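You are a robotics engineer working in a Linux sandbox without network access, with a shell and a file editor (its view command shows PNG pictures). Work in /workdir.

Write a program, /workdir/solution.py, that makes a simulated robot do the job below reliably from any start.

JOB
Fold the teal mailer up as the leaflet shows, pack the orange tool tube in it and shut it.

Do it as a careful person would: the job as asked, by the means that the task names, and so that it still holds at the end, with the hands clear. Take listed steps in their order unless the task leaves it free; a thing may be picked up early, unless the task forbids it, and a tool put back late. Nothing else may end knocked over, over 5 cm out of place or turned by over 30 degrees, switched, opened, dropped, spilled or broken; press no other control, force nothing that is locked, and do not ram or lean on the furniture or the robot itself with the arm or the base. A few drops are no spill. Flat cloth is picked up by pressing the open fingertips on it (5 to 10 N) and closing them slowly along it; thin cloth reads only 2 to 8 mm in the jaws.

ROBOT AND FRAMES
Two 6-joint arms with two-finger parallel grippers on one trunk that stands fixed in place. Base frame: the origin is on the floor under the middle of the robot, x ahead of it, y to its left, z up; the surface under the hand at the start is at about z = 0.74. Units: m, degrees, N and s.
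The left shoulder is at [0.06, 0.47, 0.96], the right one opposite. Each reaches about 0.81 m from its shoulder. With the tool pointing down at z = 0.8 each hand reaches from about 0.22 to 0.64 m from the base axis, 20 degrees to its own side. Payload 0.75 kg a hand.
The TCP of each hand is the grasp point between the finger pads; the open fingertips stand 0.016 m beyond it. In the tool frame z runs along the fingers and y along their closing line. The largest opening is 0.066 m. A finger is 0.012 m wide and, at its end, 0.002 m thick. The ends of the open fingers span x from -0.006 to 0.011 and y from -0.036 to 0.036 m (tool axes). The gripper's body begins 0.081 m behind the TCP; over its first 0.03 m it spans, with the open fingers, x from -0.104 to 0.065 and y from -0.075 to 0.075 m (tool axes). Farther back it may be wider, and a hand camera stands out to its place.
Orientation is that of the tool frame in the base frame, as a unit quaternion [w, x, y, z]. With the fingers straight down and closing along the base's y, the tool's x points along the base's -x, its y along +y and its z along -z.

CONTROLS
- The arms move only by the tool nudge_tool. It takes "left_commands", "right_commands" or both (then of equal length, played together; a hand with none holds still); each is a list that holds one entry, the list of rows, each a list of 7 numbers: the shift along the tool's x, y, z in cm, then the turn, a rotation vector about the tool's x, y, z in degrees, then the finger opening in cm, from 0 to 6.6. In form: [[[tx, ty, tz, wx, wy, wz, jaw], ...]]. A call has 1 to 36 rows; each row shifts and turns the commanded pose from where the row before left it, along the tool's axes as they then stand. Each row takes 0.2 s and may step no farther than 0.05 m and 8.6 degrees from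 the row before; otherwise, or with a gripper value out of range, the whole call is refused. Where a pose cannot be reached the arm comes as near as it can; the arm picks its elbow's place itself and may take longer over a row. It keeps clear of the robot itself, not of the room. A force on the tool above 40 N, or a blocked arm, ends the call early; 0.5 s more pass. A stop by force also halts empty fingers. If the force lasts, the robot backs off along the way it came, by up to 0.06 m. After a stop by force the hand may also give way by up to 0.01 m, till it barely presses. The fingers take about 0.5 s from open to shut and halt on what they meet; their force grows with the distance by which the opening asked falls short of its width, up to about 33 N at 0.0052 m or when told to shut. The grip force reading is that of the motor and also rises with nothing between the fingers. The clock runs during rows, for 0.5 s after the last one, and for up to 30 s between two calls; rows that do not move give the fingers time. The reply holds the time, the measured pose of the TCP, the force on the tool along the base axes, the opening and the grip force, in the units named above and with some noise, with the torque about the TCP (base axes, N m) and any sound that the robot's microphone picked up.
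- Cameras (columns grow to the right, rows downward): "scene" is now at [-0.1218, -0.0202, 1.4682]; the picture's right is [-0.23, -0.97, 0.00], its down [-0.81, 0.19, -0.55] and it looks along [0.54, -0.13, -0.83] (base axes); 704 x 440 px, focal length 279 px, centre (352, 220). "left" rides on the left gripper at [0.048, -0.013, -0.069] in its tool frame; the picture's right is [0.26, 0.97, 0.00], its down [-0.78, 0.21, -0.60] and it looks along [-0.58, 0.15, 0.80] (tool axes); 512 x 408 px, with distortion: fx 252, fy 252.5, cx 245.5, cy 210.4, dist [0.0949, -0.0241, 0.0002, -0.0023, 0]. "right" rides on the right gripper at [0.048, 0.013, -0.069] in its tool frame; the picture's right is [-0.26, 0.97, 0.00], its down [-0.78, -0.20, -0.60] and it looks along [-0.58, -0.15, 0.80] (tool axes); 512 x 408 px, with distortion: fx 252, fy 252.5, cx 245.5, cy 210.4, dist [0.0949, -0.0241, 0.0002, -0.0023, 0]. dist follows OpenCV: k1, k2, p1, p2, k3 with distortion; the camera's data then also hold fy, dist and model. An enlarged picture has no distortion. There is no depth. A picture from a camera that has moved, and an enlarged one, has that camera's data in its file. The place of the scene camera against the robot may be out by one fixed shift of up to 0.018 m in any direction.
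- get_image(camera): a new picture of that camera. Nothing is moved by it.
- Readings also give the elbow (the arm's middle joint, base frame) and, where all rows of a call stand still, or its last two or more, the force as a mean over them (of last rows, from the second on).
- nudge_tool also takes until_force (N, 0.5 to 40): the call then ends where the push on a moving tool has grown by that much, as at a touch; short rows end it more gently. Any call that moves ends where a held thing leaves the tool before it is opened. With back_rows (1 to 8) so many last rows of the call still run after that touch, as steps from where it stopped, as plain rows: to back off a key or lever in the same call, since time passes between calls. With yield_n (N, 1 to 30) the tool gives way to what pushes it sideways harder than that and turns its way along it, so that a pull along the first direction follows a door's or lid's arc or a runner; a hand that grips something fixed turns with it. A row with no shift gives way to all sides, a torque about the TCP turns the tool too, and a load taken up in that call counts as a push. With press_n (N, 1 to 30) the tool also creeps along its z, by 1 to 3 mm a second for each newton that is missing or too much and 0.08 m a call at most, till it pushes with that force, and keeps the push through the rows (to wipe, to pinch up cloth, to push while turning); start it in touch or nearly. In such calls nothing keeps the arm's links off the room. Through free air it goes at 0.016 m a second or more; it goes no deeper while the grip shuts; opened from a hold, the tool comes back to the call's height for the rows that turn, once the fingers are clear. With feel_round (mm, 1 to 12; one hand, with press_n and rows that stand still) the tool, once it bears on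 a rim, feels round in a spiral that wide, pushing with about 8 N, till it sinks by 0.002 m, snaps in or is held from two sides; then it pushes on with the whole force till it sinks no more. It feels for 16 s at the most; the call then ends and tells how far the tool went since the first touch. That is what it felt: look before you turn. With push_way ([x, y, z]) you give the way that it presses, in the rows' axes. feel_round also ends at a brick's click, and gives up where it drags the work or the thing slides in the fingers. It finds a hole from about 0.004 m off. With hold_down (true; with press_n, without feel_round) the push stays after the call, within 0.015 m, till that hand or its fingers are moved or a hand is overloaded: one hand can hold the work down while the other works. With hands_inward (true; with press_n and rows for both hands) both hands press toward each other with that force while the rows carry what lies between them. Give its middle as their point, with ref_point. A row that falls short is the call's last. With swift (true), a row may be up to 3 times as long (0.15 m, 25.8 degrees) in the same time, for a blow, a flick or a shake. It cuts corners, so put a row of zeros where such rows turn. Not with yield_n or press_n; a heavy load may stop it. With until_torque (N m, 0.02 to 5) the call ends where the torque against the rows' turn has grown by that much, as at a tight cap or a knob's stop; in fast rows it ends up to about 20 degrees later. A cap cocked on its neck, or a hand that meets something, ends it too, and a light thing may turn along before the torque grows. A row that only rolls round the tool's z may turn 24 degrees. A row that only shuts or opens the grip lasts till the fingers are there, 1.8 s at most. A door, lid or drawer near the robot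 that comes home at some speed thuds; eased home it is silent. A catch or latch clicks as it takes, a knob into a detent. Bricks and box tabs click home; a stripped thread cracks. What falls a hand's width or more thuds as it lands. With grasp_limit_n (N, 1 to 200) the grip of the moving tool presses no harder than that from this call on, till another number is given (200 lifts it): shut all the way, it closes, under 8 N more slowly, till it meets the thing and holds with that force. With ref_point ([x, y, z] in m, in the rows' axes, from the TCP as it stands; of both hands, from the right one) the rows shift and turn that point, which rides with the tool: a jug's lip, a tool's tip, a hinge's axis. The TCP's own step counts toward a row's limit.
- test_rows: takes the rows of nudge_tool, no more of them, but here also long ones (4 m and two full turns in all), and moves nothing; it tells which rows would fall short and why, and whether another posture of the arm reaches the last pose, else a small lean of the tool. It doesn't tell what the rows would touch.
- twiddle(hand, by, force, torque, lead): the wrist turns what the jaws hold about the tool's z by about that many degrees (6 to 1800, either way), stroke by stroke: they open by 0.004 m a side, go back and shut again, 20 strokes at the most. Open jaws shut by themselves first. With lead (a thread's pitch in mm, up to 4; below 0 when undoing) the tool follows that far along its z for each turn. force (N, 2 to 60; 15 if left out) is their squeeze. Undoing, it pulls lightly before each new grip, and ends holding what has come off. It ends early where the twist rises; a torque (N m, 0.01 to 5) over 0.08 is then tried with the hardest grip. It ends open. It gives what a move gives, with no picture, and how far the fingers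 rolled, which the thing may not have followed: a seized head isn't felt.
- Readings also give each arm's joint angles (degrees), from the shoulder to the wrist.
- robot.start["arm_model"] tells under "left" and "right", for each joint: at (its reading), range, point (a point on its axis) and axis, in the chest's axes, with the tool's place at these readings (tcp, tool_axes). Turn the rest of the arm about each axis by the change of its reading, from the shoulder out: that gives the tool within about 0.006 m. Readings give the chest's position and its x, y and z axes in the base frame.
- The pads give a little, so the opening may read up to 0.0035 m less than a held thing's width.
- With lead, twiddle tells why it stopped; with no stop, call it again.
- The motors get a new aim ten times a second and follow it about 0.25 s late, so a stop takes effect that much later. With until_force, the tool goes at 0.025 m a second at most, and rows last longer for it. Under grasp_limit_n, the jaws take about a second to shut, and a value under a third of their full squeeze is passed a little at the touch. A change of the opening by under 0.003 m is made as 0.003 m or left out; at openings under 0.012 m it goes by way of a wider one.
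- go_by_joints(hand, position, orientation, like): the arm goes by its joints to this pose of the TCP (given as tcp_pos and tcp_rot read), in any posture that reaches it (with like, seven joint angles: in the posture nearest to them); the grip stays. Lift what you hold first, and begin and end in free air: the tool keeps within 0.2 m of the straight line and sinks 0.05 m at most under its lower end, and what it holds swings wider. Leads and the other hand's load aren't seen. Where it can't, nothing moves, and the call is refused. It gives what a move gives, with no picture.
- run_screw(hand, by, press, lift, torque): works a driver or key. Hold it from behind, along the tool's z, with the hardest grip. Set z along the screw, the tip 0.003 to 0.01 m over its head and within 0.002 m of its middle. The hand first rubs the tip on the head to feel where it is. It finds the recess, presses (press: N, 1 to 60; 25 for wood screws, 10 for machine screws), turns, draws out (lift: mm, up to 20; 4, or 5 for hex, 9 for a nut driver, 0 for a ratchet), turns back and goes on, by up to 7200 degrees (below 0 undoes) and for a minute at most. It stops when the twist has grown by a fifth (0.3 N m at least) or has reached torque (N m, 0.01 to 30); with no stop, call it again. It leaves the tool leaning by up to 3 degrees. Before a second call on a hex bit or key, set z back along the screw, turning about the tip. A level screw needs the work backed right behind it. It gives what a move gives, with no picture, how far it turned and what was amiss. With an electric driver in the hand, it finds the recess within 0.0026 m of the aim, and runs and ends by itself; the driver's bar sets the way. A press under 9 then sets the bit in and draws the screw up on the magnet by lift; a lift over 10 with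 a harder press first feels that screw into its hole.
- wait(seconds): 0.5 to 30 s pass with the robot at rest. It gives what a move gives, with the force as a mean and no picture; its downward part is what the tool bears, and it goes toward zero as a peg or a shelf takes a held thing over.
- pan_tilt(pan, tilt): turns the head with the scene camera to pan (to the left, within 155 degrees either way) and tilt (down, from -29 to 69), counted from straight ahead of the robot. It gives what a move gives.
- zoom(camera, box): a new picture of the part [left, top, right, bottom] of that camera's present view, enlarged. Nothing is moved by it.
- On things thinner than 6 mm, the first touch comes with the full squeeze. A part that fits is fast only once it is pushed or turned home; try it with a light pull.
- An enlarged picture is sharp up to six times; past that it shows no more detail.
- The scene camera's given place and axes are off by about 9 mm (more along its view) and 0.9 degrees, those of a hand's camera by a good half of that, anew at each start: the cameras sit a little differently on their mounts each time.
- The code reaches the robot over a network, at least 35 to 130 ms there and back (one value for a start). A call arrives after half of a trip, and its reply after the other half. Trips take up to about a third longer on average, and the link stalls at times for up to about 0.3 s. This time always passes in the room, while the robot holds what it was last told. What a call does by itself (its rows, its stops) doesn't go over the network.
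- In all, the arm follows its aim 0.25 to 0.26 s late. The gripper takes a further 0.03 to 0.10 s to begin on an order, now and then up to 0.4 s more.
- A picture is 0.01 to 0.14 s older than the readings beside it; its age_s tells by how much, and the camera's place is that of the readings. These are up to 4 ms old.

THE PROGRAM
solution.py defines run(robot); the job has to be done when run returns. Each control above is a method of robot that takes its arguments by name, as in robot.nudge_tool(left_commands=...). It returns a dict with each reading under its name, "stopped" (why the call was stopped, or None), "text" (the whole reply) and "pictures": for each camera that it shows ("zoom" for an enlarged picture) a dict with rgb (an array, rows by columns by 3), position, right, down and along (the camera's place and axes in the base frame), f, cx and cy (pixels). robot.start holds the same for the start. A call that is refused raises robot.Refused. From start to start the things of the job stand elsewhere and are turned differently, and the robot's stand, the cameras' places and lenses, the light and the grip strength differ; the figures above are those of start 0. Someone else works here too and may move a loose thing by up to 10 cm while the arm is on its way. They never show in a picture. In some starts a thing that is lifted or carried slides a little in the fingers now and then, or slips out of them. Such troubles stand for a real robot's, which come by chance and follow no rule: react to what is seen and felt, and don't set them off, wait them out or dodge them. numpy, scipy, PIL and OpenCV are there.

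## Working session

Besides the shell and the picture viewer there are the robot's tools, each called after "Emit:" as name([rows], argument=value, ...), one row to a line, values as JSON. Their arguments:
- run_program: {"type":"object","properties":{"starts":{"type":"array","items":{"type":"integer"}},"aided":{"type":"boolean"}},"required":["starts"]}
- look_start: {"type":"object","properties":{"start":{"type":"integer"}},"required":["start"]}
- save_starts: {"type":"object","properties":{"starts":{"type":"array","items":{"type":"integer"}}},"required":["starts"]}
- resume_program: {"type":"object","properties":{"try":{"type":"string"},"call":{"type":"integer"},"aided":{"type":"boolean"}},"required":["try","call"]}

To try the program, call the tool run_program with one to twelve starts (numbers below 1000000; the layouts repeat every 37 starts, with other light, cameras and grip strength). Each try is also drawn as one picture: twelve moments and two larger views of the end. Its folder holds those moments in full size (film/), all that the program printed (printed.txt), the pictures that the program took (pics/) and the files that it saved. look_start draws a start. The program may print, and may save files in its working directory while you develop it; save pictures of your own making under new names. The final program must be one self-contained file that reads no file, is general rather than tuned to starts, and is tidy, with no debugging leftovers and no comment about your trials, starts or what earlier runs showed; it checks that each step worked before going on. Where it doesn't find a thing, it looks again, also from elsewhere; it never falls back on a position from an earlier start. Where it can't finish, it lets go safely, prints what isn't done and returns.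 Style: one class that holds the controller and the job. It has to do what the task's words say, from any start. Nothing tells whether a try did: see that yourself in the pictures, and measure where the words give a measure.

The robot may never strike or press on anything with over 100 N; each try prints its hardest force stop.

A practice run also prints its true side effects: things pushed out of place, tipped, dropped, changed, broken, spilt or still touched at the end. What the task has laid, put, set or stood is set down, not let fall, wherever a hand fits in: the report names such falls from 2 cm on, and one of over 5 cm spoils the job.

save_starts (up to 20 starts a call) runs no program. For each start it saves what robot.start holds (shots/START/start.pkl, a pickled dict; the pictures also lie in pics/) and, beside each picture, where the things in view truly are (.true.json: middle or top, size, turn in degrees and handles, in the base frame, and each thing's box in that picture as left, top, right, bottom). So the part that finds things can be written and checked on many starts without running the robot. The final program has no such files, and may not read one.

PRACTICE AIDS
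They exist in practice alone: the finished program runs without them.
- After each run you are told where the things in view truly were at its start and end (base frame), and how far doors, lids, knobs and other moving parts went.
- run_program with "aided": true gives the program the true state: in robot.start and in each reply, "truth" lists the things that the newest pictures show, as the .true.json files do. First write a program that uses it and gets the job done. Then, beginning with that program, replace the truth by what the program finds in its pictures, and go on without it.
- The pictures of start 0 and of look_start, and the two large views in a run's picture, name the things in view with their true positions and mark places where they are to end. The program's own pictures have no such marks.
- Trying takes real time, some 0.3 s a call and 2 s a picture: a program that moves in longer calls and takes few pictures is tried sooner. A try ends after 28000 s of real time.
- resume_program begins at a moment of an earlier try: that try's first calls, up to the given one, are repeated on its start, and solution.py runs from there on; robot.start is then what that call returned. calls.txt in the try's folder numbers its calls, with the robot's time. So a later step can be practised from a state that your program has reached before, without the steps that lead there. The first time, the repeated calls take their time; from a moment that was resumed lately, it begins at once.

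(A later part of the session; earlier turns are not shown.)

```bash
cd /workdir && cat ops.py
```

```text
from ctl import *
OTHER = {'left': 'right', 'right': 'left'}
DOWN = lean(0, 0)
class Ops(Ctl):
    def base(self, hand, p, R, jaw=0):
        flip = np.diag([1., SIDE[hand], 1])
        return flip @ p + TABLE * Z, flip @ R @ flip, jaw, np.zeros(3)

    def home(self, hand, q):
        """The hand's resting place out at its own side, with the wrist as in these joint angles."""
        p, R = self.true_tcp(hand, np.r_[np.radians([-15 * SIDE[hand], -5, 112]), q[3:]], self.fault[hand])
        return p + R @ TIP, R, self.jaw[hand], np.zeros(3)

    def rise(self, hand, mm, jaw=None):
        tip, R, _ = self.goal[hand]
        return tip + Z * mm / 1000, R, self.jaw[hand] if jaw is None else jaw, np.zeros(3)

    def reach(self, ways, speed=150, near=UPRIGHT):
        """Take up each hand's posture out at its own side, then bring it in along its way."""
        for h, way in ways.items():
            q = self.solve(h, *way[-1][:2], near)
            for point in way[::-1]:
                q = self.solve(h, *point[:2], q)
            self.jump(h, self.home(h, q), q)
        self.move(ways, speed, 1)

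    def leave(self, *hands, up=70):
        ways = {h: [self.rise(h, up), self.home(h, self.goal[h][2])] for h in hands}
        self.move(ways)

    def hold_down(self, spots, force=16, over=90, near=UPRIGHT):
        """Set closed fingertips on the card and press it to the table."""
        self.reach({h: [self.at(h, (*p, over), R), self.at(h, (*p, 14), R)] for h, (p, R) in spots.items()}, near=near)
        self.move({h: [self.at(h, (*p, 3), R), self.at(h, (*p, 3), R, 0, -force * Z)] for h, (p, R) in spots.items()}, 30, 2)

    def let_go(self, *hands):
        self.move({h: [self.rise(h, 1), self.rise(h, 10)] for h in hands}, 40)
        self.leave(*hands)

    def slide(self, x, y, heading, spot, R):
        self.hold_down({h: (spot, R) for h in SIDE}, 7)
        start, yaw = self.origin, np.degrees(rotvec(self.axes)[2])
        ways = {h: [] for h in SIDE}
        for k in np.linspace(0, 1, 7)[1:]:
            self.origin, self.axes = start + k * (np.array([x, y, TABLE]) - start), turn(Z, yaw + k * (heading - yaw))
            for h in SIDE:
                ways[h].append(self.at(h, (*spot, 3), R, 0, -7 * Z))
        self.move(ways, 50, 2)
        for _ in range(3):
            self.note('slid', *self.where('left'), *self.where('right'))
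            if max(map(self.miss, SIDE)) < 4:
                break
            self.move({h: [self.stay(h)] for h in SIDE}, hold=2, trim=0.9)
        self.let_go(*SIDE)

    def pry(self, hand, hinge, out, length, top, R, near=UPRIGHT):
        """Push the lower finger against a flat panel's cut edge and carry that edge up by friction."""
        o, hinge = np.array([cos(out), sin(out), 0]), np.array([*hinge, 0.])
        finger = np.sign(R[:, 1] @ o)

        def spot(r, z, inward=0, down=0):
            return self.at(hand, hinge + o * r + Z * z, R, 66, -o * inward - Z * down, finger)

        def felt():
            p = self.where(hand, finger)
            return (p - hinge) @ o, p[2]

        self.reach({hand: [spot(length + 10, 80), spot(length + 9, 10)]}, near=near)
        self.move({hand: [spot(length + 7, 2), spot(length + 6, -2, 0, 3)]}, 30, 2)
        _, z = felt()
        self.move({hand: [spot(length - 1.5, z - 0.8, 4, 1), spot(length - 1.5, z - 0.8, 9)]}, 20, 2)
        r = felt()[0] - 1.5
        self.note('pry', z, r + 1.5 - length)
        arc = [(a, np.interp(a, [20, 50], [9, 3])) for a in (4, 9, 14, 20, *np.linspace(28, top, 4))]
        self.move({hand: [spot(r * cos(a) + 1.5 * sin(a), z + 1.5 + r * sin(a) - 1.5 * cos(a), f * cos(a), f * sin(a))
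                          for a, f in arc]}, 30, 5)
        self.move({hand: [spot((r + 12) * cos(top), (r + 12) * sin(top)), spot(length + 15, 25)]}, 80)

    def fork(self, hand, wall, r, v, behind, jaw=66, push=(0, 0, 0), lag=0):
        """The outer fingertip behind the wall at that angle, the hand reaching in from the side."""
        rise, swing = (np.interp(wall, (0, 20, 45, 75, 115, 140), row) for row in (
            (34, 28, 10, 0, 0, -5), (0, 3, 22, 30, 31, 32)))
        F = turn(-Y, wall)
        R = turn(-Y, wall - lag) @ turn(X, rise) @ turn(Z, -swing) @ lean(90, 90)
        return self.at(hand, np.array([56.5, 0, 1.5]) + F @ [r, v, -behind], R, jaw, F @ push, finger=1)

    def raise_wall(self, hand):
        holder = OTHER[hand]
        self.hold_down({holder: ((-16, 10), lean(0, 0, -168)) if self.end > 0 else ((14, 22), lean(40, 4, -3))})
        self.pry(hand, (78, 90.5), 90, 53.5, 36, lean(90, 15))
        self.note('ear', shot=1)
        way = lambda a, v, behind=2, r=42, jaw=66: self.fork(hand, a, r, v, behind, jaw, lag=min(a / 4, 5, 16 - a / 3))
        self.leave(hand, up=30)
        self.reach({hand: [way(0, 200, -60, 38), way(0, 165, -14, 38)]}, near=-UPRIGHT)
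        self.move({hand: [way(0, 145, -5, 38), way(0, 120, -2, 38), way(0, 89, -1, 38)]}, 50, 1)
        self.note('under', *self.where(hand, 1), shot=1)
        self.move({hand: [way(a, 88, r=38) for a in (10, 20, 30, 42)]}, 25, 3)
        self.note('up', *self.where(hand, 1), shot=1)
        self.move({hand: [way(20, 92), way(9, 96), way(9, 76)]}, 30, 1)
        self.note('in', *self.where(hand, 1), shot=1)
        self.follow(hand, [way(25, 76), way(40, 76, jaw=55), way(55, 76, 2, 43, 32), way(62, 76, 2, 43, 12)], rounds=2)
        self.note('arc', *self.where(hand, 1), shot=1)
        self.move({hand: [way(62, 76, 3, 43, 0)]}, hold=3, trim=0)
        self.note('grip', *self.where(hand), 1000 * self.reply[hand + '_grip_width'], shot=1)

    def tip_wall(self, hand):
        """Lead the gripped wall past the upright; the push toward its crease keeps the floor on the table."""
        def way(a):
            down, lag, drive = (np.interp(a, (55, 80, 100, 140), row) for row in ((2, 18, 20, 10), (-5, -8, -4, 8), (1, 4, 6, 10)))
            return self.fork(hand, a, 43, 77, 1.5, 0, (-down, 0, drive), lag)

        holder = OTHER[hand]
        self.move({hand: [way(70), way(82)]}, 20, 1, 20)
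        self.note('upright', *self.where(hand), shot=1)
        self.move({holder: [self.rise(holder, 1), self.rise(holder, 10)]}, 40)
        tip, R, _ = self.goal[holder]
        self.move({holder: [(tip + self.axes @ [-0.02, 0, 0.07], R, 0, 0 * Z), (tip + self.axes @ [-0.03, 0.18 * SIDE[holder], 0.1], R, 0, 0 * Z)]})
        self.leave(holder, up=10)
        self.note('alone', *self.where(hand), shot=1)
        self.move({hand: [way(a) for a in (95, 108, 122, 135)]}, 20, 1, 20)
        self.note('tipped', *self.where(hand), shot=1)

    def press_wall(self, hand, top=157):
        """Take the tipped wall over from the other hand and press it far enough that it springs back to upright."""
        def way(a, force=0, gap=0):
            return self.at(hand, np.array([56.5, 0, 1.5]) + turn(-Y, a) @ [43, 5, -2 - gap], R, 0, -force * Z)

        other, R, force = OTHER[hand], lean(65, 20), 15
        self.reach({hand: [self.at(hand, (50, 170, 150), R), self.at(hand, (45, 5, 80), R), way(133, 0, 14)]})
        self.move({hand: [way(134), way(137, force)]}, 30, 1)
        self.move({other: [self.fork(other, 135, 43, 77, 8, 16, lag=7), self.fork(other, 135, 85, 155, 8, 16, lag=7)]}, 80)
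        self.leave(other, up=30)
        self.note('handed', *self.where(hand), shot=1)
        self.move({hand: [way(147, force), way(top, force)]}, 25, 2)
        for _ in range(4):
            high = self.where(hand)[2] - 1.5 - 43 * sin(top) + 2 * cos(top)
            self.note('pressed', force, high, *self.where(hand), shot=1)
            if high < 1.2:
                break
            force = min(force + 1.5 * high, 26)
            self.move({hand: [way(top, force)]}, hold=2)
        self.reply = self.robot.wait(seconds=6)
        self.move({hand: [way(140, 6), way(120, 2), way(100), way(85), way(80, 0, 10)]}, 30)
        self.note('back', *self.where(hand), shot=1)
        self.move({hand: [self.at(hand, (85, 60, 70), R), self.at(hand, (85, 190, 130), R)]})
        self.leave(hand, up=10)
        self.note('end', shot=1)

    def hold_floor(self, hand, spot=(-12, 22), pose=(140, 7, 183)):
        self.end = 1
        self.hold_down({hand: (spot, lean(*pose))})

    def fold_ear(self, hand, ear=-22):
        """Sweep the ear inward with one finger, low down so that its wall stays put, then pinch it to the wall."""
        def way(n, v, jaw, r=24, wall=84, push=(0, 0, 0), finger=-1):
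            F = turn(-Y, wall)
            R = turn(-Y, 85) @ turn(Z, -32) @ lean(90, 90)
            return self.at(hand, np.array([56.5, 0, 1.5]) + F @ [r, v, n], R, jaw, F @ push, finger)

        back = min(53 * sin(ear) - 14, -10)
        self.reach({hand: [way(0, 200, 0, 130), way(back, 180, 0, 80)]}, near=-UPRIGHT)
        self.move({hand: [way(back, 170, 0, 55), way(back, 90 + 38 * cos(ear), 0)]}, 100, 1)
        self.note('behind', *self.where(hand, -1), shot=1)
        for a in ((back / 2, 130, 0), (4, 133, 14), (19, 127, 30), (29, 115, 42), (32, 100, 46), (30, 86, 44, 25), (22, 75, 36, 26)):
            self.move({hand: [way(*a)]}, 35, 1)
            self.note('sw', shot=1)
        self.move({hand: [way(3, 75, 0, 26, 89, (0, -3, 0))]}, hold=3)
        self.note('pinched', *self.where(hand), 1000 * self.reply[hand + '_grip_width'], shot=1)
        self.move({hand: [way(22, 74, 36, 25, 89), way(26, 100, 36, 25, 89), way(24, 160, 36, 75)]}, 60)
        self.leave(hand, up=30)
        self.note('end', shot=1)

    def nudge_wall(self, hand, now, to):
        """Push a standing wall in or out to an angle; the crease's friction keeps part of that."""
        R, side = turn(-Y, 84) @ turn(Z, -33) @ lean(90, 90), np.sign(to - now)

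        def way(wall, v, r=40, push=0):
            F = turn(-Y, wall)
            return self.at(hand, np.array([56.5, 0, 1.5]) + F @ [r, v, -3 * side], R, 0, F @ Z * push * side)

        clear = now - 24 * side
        self.reach({hand: [way(clear, 200, 125), way(clear, 140, 80)]}, near=-UPRIGHT)
        self.move({hand: [way(clear, 72)]}, 80)
        self.move({hand: [way(to, 72, push=3)]}, 30, 8)
        self.note('pushed', *self.where(hand), shot=1)
        self.move({hand: [way(now - 12 * side, 72)]}, 15)
        self.move({hand: [way(clear, 72), way(clear, 150, 85)]}, 80)
        self.leave(hand, up=30)
        self.note('nudged', shot=1)

    @staticmethod
    def astride(tilt, pitch=8):
        """The tool across a side wall, leaning outward, its camera bracket toward the front."""
        return lean(90, tilt) @ turn(Y, pitch) @ turn(Z, 180)

    def roller(self, hand, outer, bend, r, push, s=42, tilt=None, jaw=None, u=-26):
        """One fingertip on the side flap's last panel and the other behind its outer wall, at these crease angles."""
        way = lambda a: np.array([0, cos(a), sin(a)])
        hinge = np.array([u, 93.5, 1.5])
        inner = hinge + 53.5 * way(outer) + 7 * way(outer + bend / 2) + s * way(outer + bend) - 2 * way(outer + bend + 90)
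        if tilt is None:
            span = inner - (hinge + r * way(outer) - 2 * way(outer + 90))
            tilt, jaw = np.degrees(np.arctan2(span[2], -span[1])), np.linalg.norm(span) - 1.5
        return self.at(hand, inner, self.astride(max(tilt, 4), 10), jaw, (0, *push), finger=1)

    def raise_side(self, hand):
        self.pry(hand, (0, 150), 90, 56.5, 55, self.astride(15, 0), -UPRIGHT)
        self.note('pried', shot=1)
        flat = lambda v, z: self.at(hand, (-10, v, z), self.astride(57, 0), 66, finger=-1)

        def way(a, tilt, gap=0, r=42):
            p = np.array([-10, 93.5, 1.5]) + turn(X, a) @ [0, r, -2.5 - gap]
            return self.at(hand, p, self.astride(tilt, 0), 66, finger=-1)

        self.move({hand: [flat(235, 40), flat(222, 6)]}, 80)
        self.move({hand: [flat(205, 3), flat(190, 4), flat(170, 10), flat(150, 14), flat(135, 14)]}, 40, 1)
        self.move({hand: [way(45, 50), way(65, 44), way(84, 36)]}, 40, 5)
        self.note('up', *self.where(hand, -1), shot=1)
        self.move({hand: [way(60, 40), way(40, 44), way(40, 44, 6), way(40, 50, 18, 125)]}, 80)
        self.note('free', shot=1)

    def roll_side(self, hand):
        way = lambda *a, **k: self.roller(hand, *a, **k)
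        self.move({hand: [way(25, 16, 0, (0, 0), s=75, tilt=60, jaw=50), way(31, 16, 0, (0, 0), s=40, tilt=64, jaw=50)]}, 80)
        self.note('before', shot=1)
        for a in ((58, 28, 0, (-2, 0)), (74, 48, 0, (-3, -1))):
            self.move({hand: [way(*a, s=40, tilt=64, jaw=52)]}, 40, 1, 20)
            self.note('roll', *a[:2], *self.where(hand, 1), shot=1)
        for a in ((85, 75, 44, (-5, -2)), (87, 110, 38, (-5, -4)), (87, 140, 25, (-5, -4)), (88, 158, 17, (-4, -1))):
            self.move({hand: [way(*a)]}, 30, 1, 20)
            self.note('roll', *a[:2], *self.where(hand, 1), shot=1)
        at = lambda z, push=0, jaw=0, u=-26, v=90, tilt=4: self.at(hand, (u, v, z), self.astride(tilt, 10), jaw, push * Z)
        for z in (19, 21, 23):
            self.move({hand: [at(z, 2)]}, 30, 3)
            self.note('pinch', *self.where(hand), 1000 * self.reply[hand + '_grip_width'], shot=1)
            if self.reply[hand + '_grip_width'] < 0.0115:
                break
        self.move({hand: [at(z - 2, -6), at(z - 6, -22)]}, 20, 4, grasp_limit_n=10)
        self.note('shear', *self.where(hand), 1000 * self.reply[hand + '_grip_width'], shot=1)
        self.move({hand: [at(z - 6, -6), at(z - 6, 0, 26)]}, hold=1, grasp_limit_n=200)
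        self.move({hand: [at(70, 0, 26), at(68, 0, 0, -15, 87.5, 8)]}, 80, 1)
        self.note('open', shot=1)
        self.move({hand: [at(57, -4, 0, -15, 87.5, 8), at(56, -18, 0, -15, 87.5, 8)]}, 30, 4)
        self.note('seated', *self.where(hand), shot=1)
        self.move({hand: [at(57, 0, 0, -15, 87.5, 8), at(75, 0, 0, -15, 87.5, 8)]}, 50)
        self.leave(hand, up=30)

    def lift_tube(self, hand, centre, heading):
        """Take the tube across its middle from above; heading is that of its long axis."""
        R = lean(0, 0, heading)
        spot = lambda z, jaw: (np.array([*centre[:2], TABLE + z / 1000]), R, jaw, 0 * Z)
        self.reach({hand: [spot(110, 55), spot(40, 55)]})
        self.move({hand: [spot(11, 55)]}, 60, 1)
        self.move({hand: [spot(11, 0)]}, hold=4)
        self.note('tube', 1000 * self.reply[hand + '_grip_width'])
        self.move({hand: [spot(100, 0)]}, 100)

    def park_tube(self, hand, x, y):
        spot = lambda z, jaw: (np.array([x, y, TABLE + z / 1000]), DOWN, jaw, 0 * Z)
        self.move({hand: [spot(100, 0), spot(20, 0)]})
        self.move({hand: [spot(10, 0)]}, 40, 2)
        self.move({hand: [spot(10, 45)]}, hold=2)
        self.leave(hand)

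    def pack_tube(self, hand):
        R = lean(170, 12, -90)
        spot = lambda z, jaw=0: self.at(hand, (-9, 0, z), R, jaw)
        self.move({hand: [self.at(hand, (-40, 170, 130), R), self.at(hand, (-30, 0, 120), R), spot(70), spot(35)]}, 100)
        self.move({hand: [spot(14)]}, 30, 2)
        self.note('down', *self.where(hand), shot=1)
        self.move({hand: [spot(14, 33)]}, hold=2)
        self.move({hand: [spot(65, 33), self.at(hand, (-30, 0, 100), R, 33), self.at(hand, (-40, 170, 130), R, 33)]}, 100)
        self.leave(hand, up=10)
        self.note('packed', shot=1)

    def hold_lid(self, hand):
        """Grip the upright lid at its top from above and press the box down through it."""
        R = lean(90, 30, 90)
        way = lambda v, z, jaw, push=0, u=57: self.at(hand, (u, v, z), R, jaw, -push * Z)
        self.reach({hand: [way(140, 250, 50), way(20, 232, 50)]})
        self.move({hand: [way(-15, 167, 50)]}, 80)
        self.move({hand: [way(-15, 167, 0)]}, hold=3)
        self.move({hand: [way(-15, 167, 0, 4, 66), way(-15, 166, 0, 9, 70)]}, hold=1)
        self.note('lid held', *self.where(hand), 1000 * self.reply[hand + '_grip_width'], shot=1)

    def free_lid(self, hand):
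        R = lean(90, 30, 90)
        way = lambda v, z, jaw: self.at(hand, (57, v, z), R, jaw)
        self.move({hand: [way(-15, 167, 0), way(-15, 167, 30), way(20, 232, 30), way(140, 250, 30)]}, 80)
        self.leave(hand, up=1)

    def fold_wing(self, hand, dwell=1):
        R = turn(-Y, 90) @ turn(Z, -15) @ lean(90, 90)
        way = lambda n, out, jaw, z=122, push=(0, 0, 0): self.at(hand, (56.5 - n, 82.5 + out, z), R, jaw, push, finger=-1)
        self.reach({hand: [way(-18, 120, 0, 160), way(-20, 70, 0, 135)]}, near=-UPRIGHT)
        for n, out, jaw, push in ((-18, 34, 0, 0), (2, 34, 14, 0), (16, 28, 30, 2), (24, 17, 42, 3), (25, 4, 46, 4), (22, -10, 44, 5), (15, -20, 36, 5)):
            self.move({hand: [way(n, out, jaw, push=(0, -push, 0))]}, 35, 1)
            self.note('wing', shot=1)
        self.move({hand: [way(-5, -24, 0, push=(0, -3, 0))]}, hold=3)
        self.note('pinched', 1000 * self.reply[hand + '_grip_width'], shot=1)
        self.reply = self.robot.wait(seconds=dwell)
        self.move({hand: [way(14, -22, 36), way(22, 10, 40, 124), way(20, 70, 40, 140)]}, 60)
        self.leave(hand, up=30)
        self.note('end', shot=1)

    def hold_side(self, hand):
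        """Press the box down by the top of a finished side wall."""
        way = lambda v, z, push=0: self.at(hand, (-5, v, z), lean(95, 35, 90), 0, -push * Z)
        self.reach({hand: [way(180, 130), way(90, 75)]})
        self.move({hand: [way(90, 57), way(90, 57, 13)]}, 30, 2)
        self.note('side held', *self.where(hand), shot=1)

    def flap(self, hand, lid, tuck, tool, side, jaw, push=0, gap=0, r=33, finger=1):
        """A fingertip on the tuck flap's outer face at these crease angles, pushing toward the lid's hinge."""
        along = lambda a: np.array([-sin(a), 0, cos(a)])
        p = 109.3 * along(lid) + r * along(lid + tuck) + (2 + gap) * along(lid + tuck - 90)
        return self.at(hand, p + [56.5, 20, 54.7], turn(-Y, tool) @ lean(90, side, -90), jaw, -push * p / np.linalg.norm(p), finger)

    def fold_tuck(self, hand):
        """Bend the tuck flap forward in the jaws; it must stay springy, for its push on the front wall keeps the lid shut."""
        way = lambda tuck, tool, *a, **k: self.flap(hand, 0, tuck, tool, 32, *a, **k)
        self.reach({hand: [self.at(hand, (50, 150, 250), lean(90, 32, -90), 40), way(0, 0, 40, gap=18, r=68)]})
        self.move({hand: [way(0, 0, 40, gap=18)]}, 80)
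        self.move({hand: [way(0, 0, 0, gap=-1)]}, hold=3)
        self.note('grip', 1000 * self.reply[hand + '_grip_width'], shot=1)
        self.move({hand: [way(*a) for a in ((15, 20, 0, 3), (40, 45, 0, 8), (70, 65, 0, 10), (90, 72, 0, 12), (105, 76, 0, 14))]}, 30, 8, 20)
        self.note('tuck', shot=1)
        self.move({hand: [way(55, 55, 0), way(50, 50, 24, gap=9), way(50, 50, 24, gap=9, r=70), way(15, 15, 0, r=70)]}, 50)
        self.note('bent', shot=1)

    def shut(self, hand, bent=46, most=113):
        """Lead lid and tuck flap down with a fingertip on each, till the flap's end is inside the front wall."""
        along = lambda a: np.array([-sin(a), 0, cos(a)])
        hinge = np.array([56.5, -10, 54.7])

        def pose(tilt):
            side = np.interp(tilt, (0, 22), (30, 8))
            return turn(-Y, tilt) @ lean(90, side, -90), 5.3 * sin(side) * along(tilt)

        def way(lid, tuck, push=0, gap=0, spare=0, r=35):
            tilt = np.clip(lid + tuck / 2 - 90, 0, 28)
            R, corner = pose(tilt)
            p = 109.3 * along(lid) + r * along(lid + tuck) + (1.5 + gap) * along(lid + tuck - 90)
            jaw = (p @ along(lid + 90) + 1.5) / cos(lid - tilt) - 1.4 + spare
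            return self.at(hand, hinge + p + corner + 0.8 * along(tilt + 90), R, jaw, -push * p / np.linalg.norm(p), -1)

        self.move({hand: [way(0, bent - 25, gap=6, spare=20, r=66), way(0, bent - 18, gap=6, spare=20, r=40)]}, 60)
        for a in ((3, bent + 4, 1, 0, 14, 40), (6, 66, 2, 0, 12, 40), (8, 84, 4, 0, 10, 38), (8, 100, 4, 0, 5), (12, 108, 4), (22, 108, 4), (33, 108, 4),
                  (44, 110, 4), (54, most, 4), (61, most, 4), (67, most - 2, 4, 0, 0, 33), (71, 109, 4, 0, 0, 30), (74, 106, 4, 0, 0, 25)):
            self.follow(hand, [way(*a)], rounds=0 if a[0] < 50 else 1)
            self.note('shut', *a[:2], 1000 * self.reply[hand + '_grip_width'], shot=1)
        R, corner = pose(28)
        for a, force in ((76, 2), (84, 4), (90, 9)):
            p = hinge + 86 * along(a) + 2 * along(a - 90) + corner
            self.move({hand: [self.at(hand, p, R, 60, force * along(a + 90), 1)]}, 30, 1 if a < 90 else 10, trim=0.5)
            self.note('shut', a, shot=1)
        self.move({hand: [self.rise(hand, 1), self.rise(hand, 50)]}, 40)
        self.note('free', shot=1)
        self.leave(hand)
```

```bash
cd /workdir && cat see.py
```

```text
import cv2
from scipy.ndimage import map_coordinates
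from scipy.optimize import least_squares
from ctl import *


def blank():
    """The panels of the flat mailer (mm; u toward the lid, v to the left): parent, crease point and axis, outline."""
    def both(half):
        return half + [(u, -v) for u, v in half[::-1]]

    panels = {'floor': (None, (0, 0), (0, 0), both([(-56.5, 93.5), (56.5, 93.5)])),
              'front wall': ('floor', (-56.5, 0), (0, 1), both([(-110.5, 90.5), (-56.5, 90.5)])),
              'back wall': ('floor', (56.5, 0), (0, -1), both([(56.5, 90.5), (109.7, 90.5)])),
              'lid': ('back wall', (109.7, 0), (0, -1), both([(109.7, 82.5), (219, 82.5)])),
              'tuck': ('lid', (219, 0), (0, -1), both([(219, 77.7), (247, 77.7), (256, 75.5), (264.8, 67.2), (267.5, 56)]))}
    ear = [(60.3, 90.5), (60.3, 141), (63, 143.8), (92.2, 143.8), (106.4, 119), (108.3, 90.5)]
    for hand, side in SIDE.items():
        for name, parent, outline in (
                ('front ear', 'front wall', [(-u, v) for u, v in ear]), ('back ear', 'back wall', ear),
                ('outer', 'floor', [(-58.5, 93.5), (58.5, 93.5), (58.5, 147), (-58.5, 147)]),
                ('top', hand + ' outer', [(-54.5, 147), (54.5, 147), (54.5, 154), (-54.5, 154)]),
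                ('inner', hand + ' top', [(-54, 154), (54, 154), (51, 206.4), (-51, 206.4)]),
                ('wing', 'lid', [(113, 82.5), (120.4, 98.5), (127.6, 106.3), (143.5, 118.2), (160.5, 127), (198.3, 127),
                                 (214.2, 82.5)])):
            panels[f'{hand} {name}'] = parent, (0, side * outline[0][1]), (side, 0), [(u, side * v) for u, v in outline]
    return panels


def slabs():
    """Each panel as a 3 mm slab: its bounding planes, which of them are cut edges, and points along its rims."""
    planes, cut, rims = np.zeros((len(PANELS), 12, 4)), np.zeros((len(PANELS), 12), bool), []
    planes[:] = 0, 0, 1, 1.5
    planes[:, 0, 2] = -1
    for i, (name, (_, _, _, outline)) in enumerate(PANELS.items()):
        corners = np.c_[outline, np.zeros(len(outline))]
        creases = [(np.r_[at, 0], np.r_[axis, 0]) for other, (parent, at, axis, _) in PANELS.items()
                   if parent and name in (other, parent)]
        for k, (a, b) in enumerate(zip(corners, np.roll(corners, 1, 0)), 2):
            length = np.linalg.norm(b - a)
            along = (b - a) / length
            out = np.cross(along, Z) * np.sign(np.cross(along, Z) @ (a - corners.mean(0)))
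            planes[i, k] = *out, out @ a
            cut[i, k] = all(np.abs(np.cross([a - at, b - at], axis)).max() > 0.1 for at, axis in creases)
            for s in np.linspace(3, length - 3, int(length / 4.5)):
                point = a + s * along
                u, v = np.abs(point[:2])
                notch, tab = name == 'front wall' and v < 13, v > 206 and 17 < u < 43
                rims += [[i, *(point + z * Z), *along] for z in (-1.5, 1.5) if not (notch or tab)]
    return planes, cut, np.array(rims)


PANELS = blank()
FLAT = dict.fromkeys(PANELS, 0.)
PLANES, CUT, RIMS = slabs()


def folded(angles):
    """Rotation and shift of each panel from the flat blank, and its crease's axis and point, in the mailer's frame."""
    frames = {None: (np.eye(3), np.zeros(3), None, None)}
    for name, (parent, at, axis, _) in PANELS.items():
        R, t = frames[parent][:2]
        at, axis = np.r_[at, 0.], np.r_[axis, 0.]
        fold = turn(axis, angles[name])
        frames[name] = R @ fold, t + R @ (at - fold @ at), R @ axis, t + R @ at
    R, t, axes, points = (np.array([frames[name][k] for name in PANELS]) for k in range(4))
    return R, t + 1.5 * Z, axes, points + 1.5 * Z


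def carried_by(name):
    return {name} | carried_by(PANELS[name][0]) if name else set()


CHAIN = np.array([[crease in carried_by(name) for crease in PANELS] for name in PANELS])


def camera_pose(picture):
    u, _, v = np.linalg.svd(np.c_[picture['right'], picture['down'], picture['along']])
    return np.array(picture['position']), u @ v


def project(picture, points):
    """Pixels of points given in the camera's axes."""
    depth = np.maximum(points[..., 2], 1e-6)
    x, y = points[..., 0] / depth, points[..., 1] / depth
    if 'dist' in picture:
        k1, k2, p1, p2, k3 = picture['dist']
        r = np.minimum(x * x + y * y, 2.2)
        gain = 1 + r * (k1 + r * (k2 + r * k3))
        x, y = x * gain + 2 * p1 * x * y + p2 * (r + 2 * x * x), y * gain + p1 * (r + 2 * y * y) + 2 * p2 * x * y
    return np.stack([picture['cx'] + picture['f'] * x, picture['cy'] + picture.get('fy', picture['f']) * y], -1) - 0.5


def sample(image, pixels, beyond=0):
    return map_coordinates(image, [pixels[..., 1], pixels[..., 0]], order=1, cval=beyond)


def colours(picture):
    """Add maps of the teal tint's strength, of what is teal, and of the grey things (arms, deck) that hide it."""
    rgb = cv2.GaussianBlur(picture['rgb'].astype('f4'), (0, 0), 0.6)
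    high, low = rgb.max(2), rgb.min(2)
    tint = np.maximum(np.minimum(rgb[..., 1], rgb[..., 2]) - rgb[..., 0], 0)
    grey = cv2.morphologyEx(((high - low < 0.2 * high + 5) & (high < 150)).astype('u1'), cv2.MORPH_OPEN, np.ones((5, 5)))
    return dict(picture, tint=tint, teal=np.clip((tint / (high + 10) - 0.2) / 0.15, 0, 1), grey=grey.astype('f4'))


def cast(frames, eye, rays):
    """How far along each ray (in ray lengths) the card is met first, and whether that is on a teal face."""
    R, t = frames[:2]
    room = (PLANES[..., 3] - np.einsum('pkj,pij,pi->pk', PLANES[..., :3], R, eye - t)).astype('f4')[..., None]
    rate = np.einsum('pkj,pij->pki', PLANES[..., :3], R).astype('f4') @ rays.T.astype('f4') + np.float32(1e-9)
    reach = room / rate
    entry = np.where(rate < 0, reach, 0)
    first = entry.max(1)
    first[(first >= np.where(rate > 0, reach, 9).min(1)) | (first <= 0)] = 9
    panel, index = first.argmin(0), np.arange(len(rays))
    depth = first[panel, index]
    return depth, (depth < 9) & ~CUT[panel, entry[panel, :, index].argmax(1)]


def borders(picture, eye, view, frames):
    """The points of the card's rims at which teal is seen to end: panel, place, pixel, and the way out of the teal."""
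    panel = RIMS[:, 0].astype(int)
    R = frames[0][panel]
    points, along = np.einsum('nij,nj->ni', R, RIMS[:, 1:4]) + frames[1][panel], np.einsum('nij,nj->ni', R, RIMS[:, 4:])
    rays = points - eye
    across = np.cross(rays, along)
    across *= ((rays @ view[:, 2]) / picture['f'] / (np.linalg.norm(across, axis=1) + 1e-9))[:, None]
    pixels = project(picture, rays @ view)
    keep = np.flatnonzero((rays @ view[:, 2] > 30) & (pixels > 4).all(1) & (pixels < np.array(picture['rgb'].shape[1::-1]) - 5).all(1))
    (near, teal), (other_near, other) = (cast(frames, eye, rays[keep] + k * across[keep]) for k in (-0.3, 0.3))
    edge = (teal != other) & (np.minimum(near, other_near) > 1 - 4 / np.linalg.norm(rays[keep], axis=1))
    keep, across = keep[edge], across[keep[edge]] * np.where(teal[edge], 1, -1)[:, None]
    wide = cast(frames, eye, rays[keep] - 2.5 * across)[1] & ~cast(frames, eye, rays[keep] + 2.5 * across)[1]
    keep, across = keep[wide], across[wide]
    tangent = project(picture, (rays[keep] + along[keep]) @ view) - pixels[keep]
    out = tangent[:, ::-1] * [1, -1] / np.linalg.norm(tangent, axis=1)[:, None]
    out *= np.sign(((project(picture, (rays[keep] + across) @ view) - pixels[keep]) * out).sum(1))[:, None]
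    return panel[keep], points[keep], pixels[keep], out


def offsets(picture, pixels, out, span):
    """How far out from each pixel the teal does end, whether such an end was found, and whether the place is hidden."""
    steps = np.arange(-span - 3, span + 3.1, 0.5)
    line = pixels[:, None] + out[:, None] * steps[:, None]
    teal, tint, index = sample(picture['teal'], line, np.nan), sample(picture['tint'], line), np.arange(len(pixels))
    drop = np.nan_to_num(teal[:, 3:-9] - teal[:, 9:-3])
    best = (drop * np.exp(-0.5 * (steps[6:-6] / span) ** 2)).argmax(1)
    window = tint[index[:, None], best[:, None] + np.arange(13)]
    level = window[:, :2].mean(1) + 1e-3
    window = np.minimum.accumulate(np.minimum(window / level[:, None], 1), axis=1)
    offset = steps[best] - 0.25 + 0.5 * window.sum(1)
    hidden = sample(picture['grey'], pixels + out * (offset[:, None] + 4)) > 0.3
    found = (drop[index, best] > 0.6) & ~hidden
    return offset, found, hidden | (sample(picture['grey'], pixels - 3 * out) > 0.3)


def fit(picture, camera, pose, angles, doubt, spans=(14, 9, 6, 4, 3, 3)):
    """Fit the mailer's pose and crease angles to a picture; doubt is how far each may be off (mm, degrees).

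    Gives the pose, the angles, per panel the counts of border points met and missed, and the fit's covariance."""
    (origin, axes), angles, moved = pose, dict(angles), np.zeros(len(doubt))
    for span in spans:
        eye, view, frames = 1000 * (camera[0] - origin) @ axes, axes.T @ camera[1], folded(angles)
        panel, points, pixels, out = borders(picture, eye, view, frames)
        offset, found, hidden = offsets(picture, pixels, out, span)
        slope = np.stack([((project(picture, (points + 0.1 * a - eye) @ view) - pixels) * out).sum(1) * 10 for a in np.eye(3)], 1)
        swing = np.einsum('npi,ni->np', np.cross(frames[2], points[:, None] - frames[3]), slope) * CHAIN[panel]
        J = np.c_[slope, np.radians(np.c_[np.cross(points, slope), swing])]
        step = np.zeros(len(doubt))
        for _ in range(4):
            weight = 0.5 * found / (1 + ((offset - J @ step) / max(0.6, span / 4)) ** 2)
            stiffness = J.T @ (J * weight[:, None]) + np.diag(doubt ** -2.)
            step = np.linalg.solve(stiffness, J.T @ (weight * offset) - moved / doubt ** 2)
        moved += step
        origin, axes = origin + axes @ step[:3] / 1000, axes @ turn(step[3:6], 1)
        angles = {name: angles[name] + change for name, change in zip(PANELS, step[6:])}
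    met = found & (np.abs(offset - J @ step) < 1.5)
    counts = [dict(zip(PANELS, np.bincount(panel, kind, len(PANELS)))) for kind in (met, ~met & ~hidden)]
    return (origin, axes), angles, *counts, np.linalg.inv(stiffness)


def corners(angles):
    """The corners of each panel in the mailer's frame."""
    R, t = folded(angles)[:2]
    return [np.array(outline) @ R[i, :, :2].T + t[i] for i, (*_, outline) in enumerate(PANELS.values())]


def block(low, high):
    return np.array([[x, y, z] for x in (low[0], high[0]) for y in (low[1], high[1]) for z in (low[2], high[2])])


def heading_of(axes):
    return np.degrees(np.arctan2(axes[1, 0], axes[0, 0]))


CELL = 0.003
GRID = np.dstack(np.broadcast_arrays(np.arange(0, 0.85, CELL)[:, None], np.arange(-0.55, 0.6, CELL), TABLE))


def from_above(picture, camera, image, beyond=0):
    """A map of the picture, laid out on the grid of the table top."""
    return sample(image.astype('f4'), project(picture, (GRID - camera[0]) @ camera[1]), beyond)


def cover(votes, camera, near, solids, headings):
    """The pose on the table at which convex solids, each given with the index of its map, cover the most votes."""
    best = -np.inf, None, 0
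    for heading in headings:
        axes = turn(Z, heading)
        rays = [(kind, near + points @ axes.T / 1000 - camera[0]) for kind, points in solids]
        shadows = [(kind, (camera[0] + r * (TABLE - camera[0][2]) / r[:, 2:] - near)[:, 1::-1] / CELL)
                   for kind, r in sorted(rays, key=lambda solid: -np.linalg.norm(solid[1].mean(0)))]
        half = int(max(np.abs(shadow).max() for _, shadow in shadows)) + 2
        shape = np.zeros((2 * half + 1, 2 * half + 1), 'u1')
        for kind, shadow in shadows:
            cv2.fillConvexPoly(shape, cv2.convexHull((16 * (shadow + half)).astype('i4')), kind + 1, shift=4)
        score = sum(cv2.filter2D(vote, -1, (shape == kind + 1).astype('f4'), borderType=cv2.BORDER_CONSTANT)
                    for kind, vote in enumerate(votes))
        if score.max() > best[0]:
            best = score.max(), (GRID[np.unravel_index(score.argmax(), score.shape)], axes), score.max() / (shape > 0).sum()
    return best[1:]


def search(picture, camera, near, angles, headings):
    """The pose at which the mailer's outline best covers what is teal, and how well it does."""
    vote = from_above(picture, camera, 2 * picture['teal'] - 1 + picture['grey'])
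    return cover([vote], camera, near, [(0, points) for points in corners(angles)], headings)


def search_tube(picture, camera, near, headings):
    """The pose at which the tube best covers what is orange or its white label, and its cap what is black."""
    hue, strength, light = cv2.split(cv2.cvtColor(picture['rgb'].astype('f4') / 255, cv2.COLOR_RGB2HSV))
    orange, white = (hue > 12) & (hue < 37) & (strength > 0.62) & (light > 0.25), (strength < 0.25) & (light > 0.5)
    votes = [from_above(picture, camera, image, -0.5) for image in (2 * orange + 0.6 * white - 0.5, (light < 0.3) - 0.5)]
    return cover(votes, camera, near, [(0, block((-65, -13, 0), (52, 13, 26))), (1, block((52, -13, 0), (65, 13, 27)))], headings)


def doubts(pose, angle=1e-3, loose=(), wide=15):
    return np.r_[pose, [wide if name in loose else angle if name != 'floor' else 1e-3 for name in PANELS]]


def share(result):
    """Of the border points of a fit that are not hidden, the share that were met."""
    met, missed = (sum(count.values()) for count in result[2:4])
    return met / (met + missed + 10)


def merit(result):
    return sum(result[2].values()) - 0.7 * sum(result[3].values())


# Places (mm above the table) and leans from which the left hand's camera looks at the flat blank.
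WIDE_VIEWS = [((380, 70, 200), (40, 45, 5)), ((360, 200, 160), (120, 25, -125)), ((290, 90, 180), (145, 55, 130))]
CLOSE_VIEWS = [((340, 240, 120), (55, 40, -135)), ((320, 220, 200), (115, 50, 55)), ((340, 100, 200), (30, 50, 25))]
FLIPPED_VIEWS = [((370, 240, 140), (45, 50, -130)), ((380, 190, 110), (125, 55, -80)), ((300, 260, 200), (100, 55, 100))]
# How far an arm's joint readings, its foot and its camera's mount may be off; then the same for the scene camera.
ARM_DOUBT = np.r_[np.radians([0.5, 1, 1, 2, 2, 3]), np.tile([0.005] * 3 + [0.009] * 3, 2)]
SCENE_DOUBT = np.array([0.015] * 3 + [0.016] * 3)


class Eyes(Ctl):
    # ---------------------------------------------------------------- seeing

    def picture(self, points=None):
        """A new picture of the scene camera, enlarged round these points, and where that camera truly is."""
        if points is None:
            picture = self.wide = self.robot.get_image(camera='scene')['pictures']['scene']
        else:
            place, view = self.true_camera('scene', self.wide, None, self.fault['scene'])
            pixels, size = project(self.wide, (points - place) @ view), np.array(self.wide['rgb'].shape[1::-1])
            half = size * np.clip(((np.ptp(pixels, axis=0) + 18) / size).max(), 1 / 6, 1) / 2
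            middle = np.clip((pixels.min(0) + pixels.max(0)) / 2, half, size - half)
            picture = self.robot.zoom(camera='scene', box=[float(a) for a in (*(middle - half), *(middle + half))])['pictures']['zoom']
        return colours(picture), self.true_camera('scene', picture, None, self.fault['scene'])

    def true_camera(self, name, picture, q, fault):
        place, view = camera_pose(picture)
        tilt = Rotation.from_rotvec(fault[-3:]).as_matrix()
        if name == 'scene':
            return place + fault[:3], tilt @ view
        (p, R), (true_p, true_R) = forward(name, q)[:2], self.true_tcp(name, q, fault)
        return true_p + true_R @ ((place - p) @ R + fault[12:15]), true_R @ tilt @ R.T @ view

    def extent(self):
        return self.origin + np.vstack(corners(self.angles)) @ self.axes.T / 1000

    def find_mailer(self, headings, pans=(0, 25, -25)):
        """Search the whole bench for the mailer, turning the head if need be."""
        for pan in pans:
            if pan != self.pan:
                self.pan, self.reply = pan, self.robot.pan_tilt(pan=pan, tilt=55)
            picture, camera = self.picture()
            for _ in range(1 + (max(self.angles.values()) > 30)):
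                (self.origin, self.axes), score = search(picture, camera, self.origin, self.angles, headings)
            if score > 0.4:
                return
        raise Trouble('the mailer is not to be seen')

    def sight(self, name):
        """Take a picture of the flat blank and keep it for finding out how the robot's readings err."""
        if name == 'scene':
            picture, q = self.picture(self.extent())[0], None
        else:
            picture, q = colours(self.robot.get_image(camera=name)['pictures'][name]), self.joints(name)
        self.sights.append(dict(name=name, picture=picture, q=q, place=len(self.places) - 1, merit=0))
        self.match(self.sights[-1], anew=True)

    def match(self, sight, anew=False):
        """Fit the blank in a kept picture; keep the best fit as its pose in that camera's axes, with its weight."""
        picture = sight['picture']
        camera = self.true_camera(sight['name'], picture, sight['q'], self.fault[sight['name']])
        poses = [(self.origin, self.axes)]
        if anew:
            poses.append(search(picture, camera, self.origin, FLAT, heading_of(self.axes) + np.arange(-10, 11, 4))[0])
        for pose in poses:
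            result = fit(picture, camera, pose, FLAT, doubts([30, 30, 30, 5, 5, 5]), (24, 16, 12, 8, 5, 3, 3, 3)[0 if anew else 3:])
            if share(result) > 0.65 and merit(result) > max(50, sight['merit']):
                (origin, axes), lever = result[0], np.eye(6)
                lever[:3, 3:] = np.radians(np.cross(np.eye(3), 1000 * (origin - camera[0]) @ axes).T)
                spread = result[4][:6, :6] + lever @ np.diag([0.3] * 3 + [0.05] * 3) ** 2 @ lever.T * (sight['name'] != 'scene')
                sight.update(merit=merit(result), pose=((origin - camera[0]) @ camera[1], camera[1].T @ axes),
                             weight=np.linalg.inv(np.linalg.cholesky(spread)))

    def adjust(self):
        """Find the errors of both arms and all cameras, and the blank's places, that best explain all sights."""
        doubt = np.r_[ARM_DOUBT, ARM_DOUBT, SCENE_DOUBT]
        good = [sight for sight in self.sights if sight['merit']]

        def split(x):
            return dict(left=x[:18], right=x[18:36], scene=x[36:42]), x[42:].reshape(-1, 3)

        def errors(x):
            (fault, places), rows = split(x), [x[:42] / doubt]
            for sight in good:
                p, R = self.true_camera(sight['name'], sight['picture'], sight['q'], fault[sight['name']])
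                (*place, heading), (shift, tilt) = places[sight['place']], sight['pose']
                axes = turn(Z, heading)
                miss = sight['weight'] @ np.r_[1000 * (p + R @ shift - [*place, TABLE]) @ axes, np.degrees(rotvec(axes.T @ R @ tilt))]
                rows.append(miss / (1 + miss @ miss / 25) ** 0.25)
            return np.concatenate(rows)

        x = np.concatenate([self.fault['left'], self.fault['right'], self.fault['scene'], *self.places])
        x = least_squares(errors, x, x_scale=np.r_[doubt, np.tile([0.01, 0.01, 1], len(self.places))], max_nfev=12, ftol=1e-3).x
        self.fault, places = split(x)
        self.places = list(places)
        self.origin, self.axes = np.array([*places[-1][:2], TABLE]), turn(Z, places[-1][2])
        self.note('adjust', len(good), len(self.sights), errors(x)[42:].std())

    def look(self, *loose, find=True):
        """Measure where the mailer is and how it is folded; the named creases may stand at any angle."""
        for _ in range(2):
            picture, camera = self.picture(self.extent())
            doubt = doubts([8, 8, 0.3, 0.2, 0.2, 2.5], 3, [name for name in PANELS if any(word in name for word in loose)])
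            best = fit(picture, camera, (self.origin, self.axes), self.angles, doubt)
            for word in loose:
                start = best[1]
                for guess in self.guesses(word):
                    best = max(best, fit(picture, camera, best[0], {**start, **guess}, doubt, (12, 7, 4, 3)), key=merit)
            best = fit(picture, camera, *best[:2], doubts([4, 4, 0.3, 0.2, 0.2, 1], 2), (4, 3, 3))
            self.seen(best)
            if share(best) > 0.6:
                (origin, axes), angles = best[:2]
                self.origin, self.axes = np.array([*origin[:2], TABLE]), turn(Z, heading_of(axes))
                self.angles = {name: angles[name] if name in ' '.join(loose) or best[2][name] > 5 else self.angles[name]
                               for name in PANELS}
                return
            if not find:
                break
            self.find_mailer(heading_of(self.axes) + np.arange(-45, 46, 5), [self.pan])
        raise Trouble('the mailer is not where it was expected')

    @staticmethod
    def guesses(word):
        """Angles from which to try fitting a crease, or the three creases of a hand's side flap."""
        if word in SIDE:
            return [{word + ' outer': outer, word + ' top': bend, word + ' inner': bend}
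                    for outer in range(0, 91, 18) for bend in range(0, 91, 15)]
        return [{word: angle} for angle in range(-45 if 'ear' in word else 0, 135 if 'wall' in word else 115, 12)]

    def find_tube(self):
        """The pose of the tube on the table; x is its long axis."""
        for points in (block((0.3, -0.1, TABLE), (0.66, 0.48, TABLE)), block((0.2, -0.45, TABLE), (0.7, 0.2, TABLE)), None):
            (place, axes), score = search_tube(*self.picture(points), np.array([0.5, 0.15, TABLE]), range(0, 360, 10))
            if score > 0.15:
                pose, score = search_tube(*self.picture(place + block([-0.08] * 2 + [0], [0.08] * 2 + [0.03])), place,
                                          heading_of(axes) + np.r_[-10:11:2, 170:191:2])
                self.note('tube', *1000 * pose[0][:2], heading_of(pose[1]), score)
                if score > 0.3:
                    return pose
        raise Trouble('the tube is not to be seen')

    def study_bench(self):
        """Find the gap at the bench's left edge, and how near the leaflet's foot comes."""
        picture, camera = self.picture(block((0.28, -0.15, TABLE), (0.74, 0.42, TABLE)))
        high, low = (from_above(picture, camera, image) for image in (picture['rgb'].max(2), picture['rgb'].min(2)))
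        x, y = GRID[:, 0, 0], GRID[0, :, 1]
        dark = np.convolve((high < 55)[(x > 0.28) & (x < 0.6)].mean(0), [0.25, 0.5, 0.25], 'same') * (np.abs(y - 0.22) < 0.18)
        gap = (dark > 0.6 * dark.max()) & (np.abs(y - y[dark.argmax()]) < 0.012)
        self.gap = y[gap].mean() if dark.max() > 0.2 else None
        white = cv2.morphologyEx(((low > 0.8 * high) & (low > 140)).astype('u1'), cv2.MORPH_CLOSE, np.ones((3, 3)))
        white = cv2.morphologyEx(white, cv2.MORPH_OPEN, np.ones((9, 9)))[:, np.abs(y) < 0.1].any(1) & (x > 0.45)
        self.foot = x[white].min() if white.any() else x[-1]
        self.note('bench', 1000 * (self.gap or 0), 1000 * self.foot, dark.max())
```

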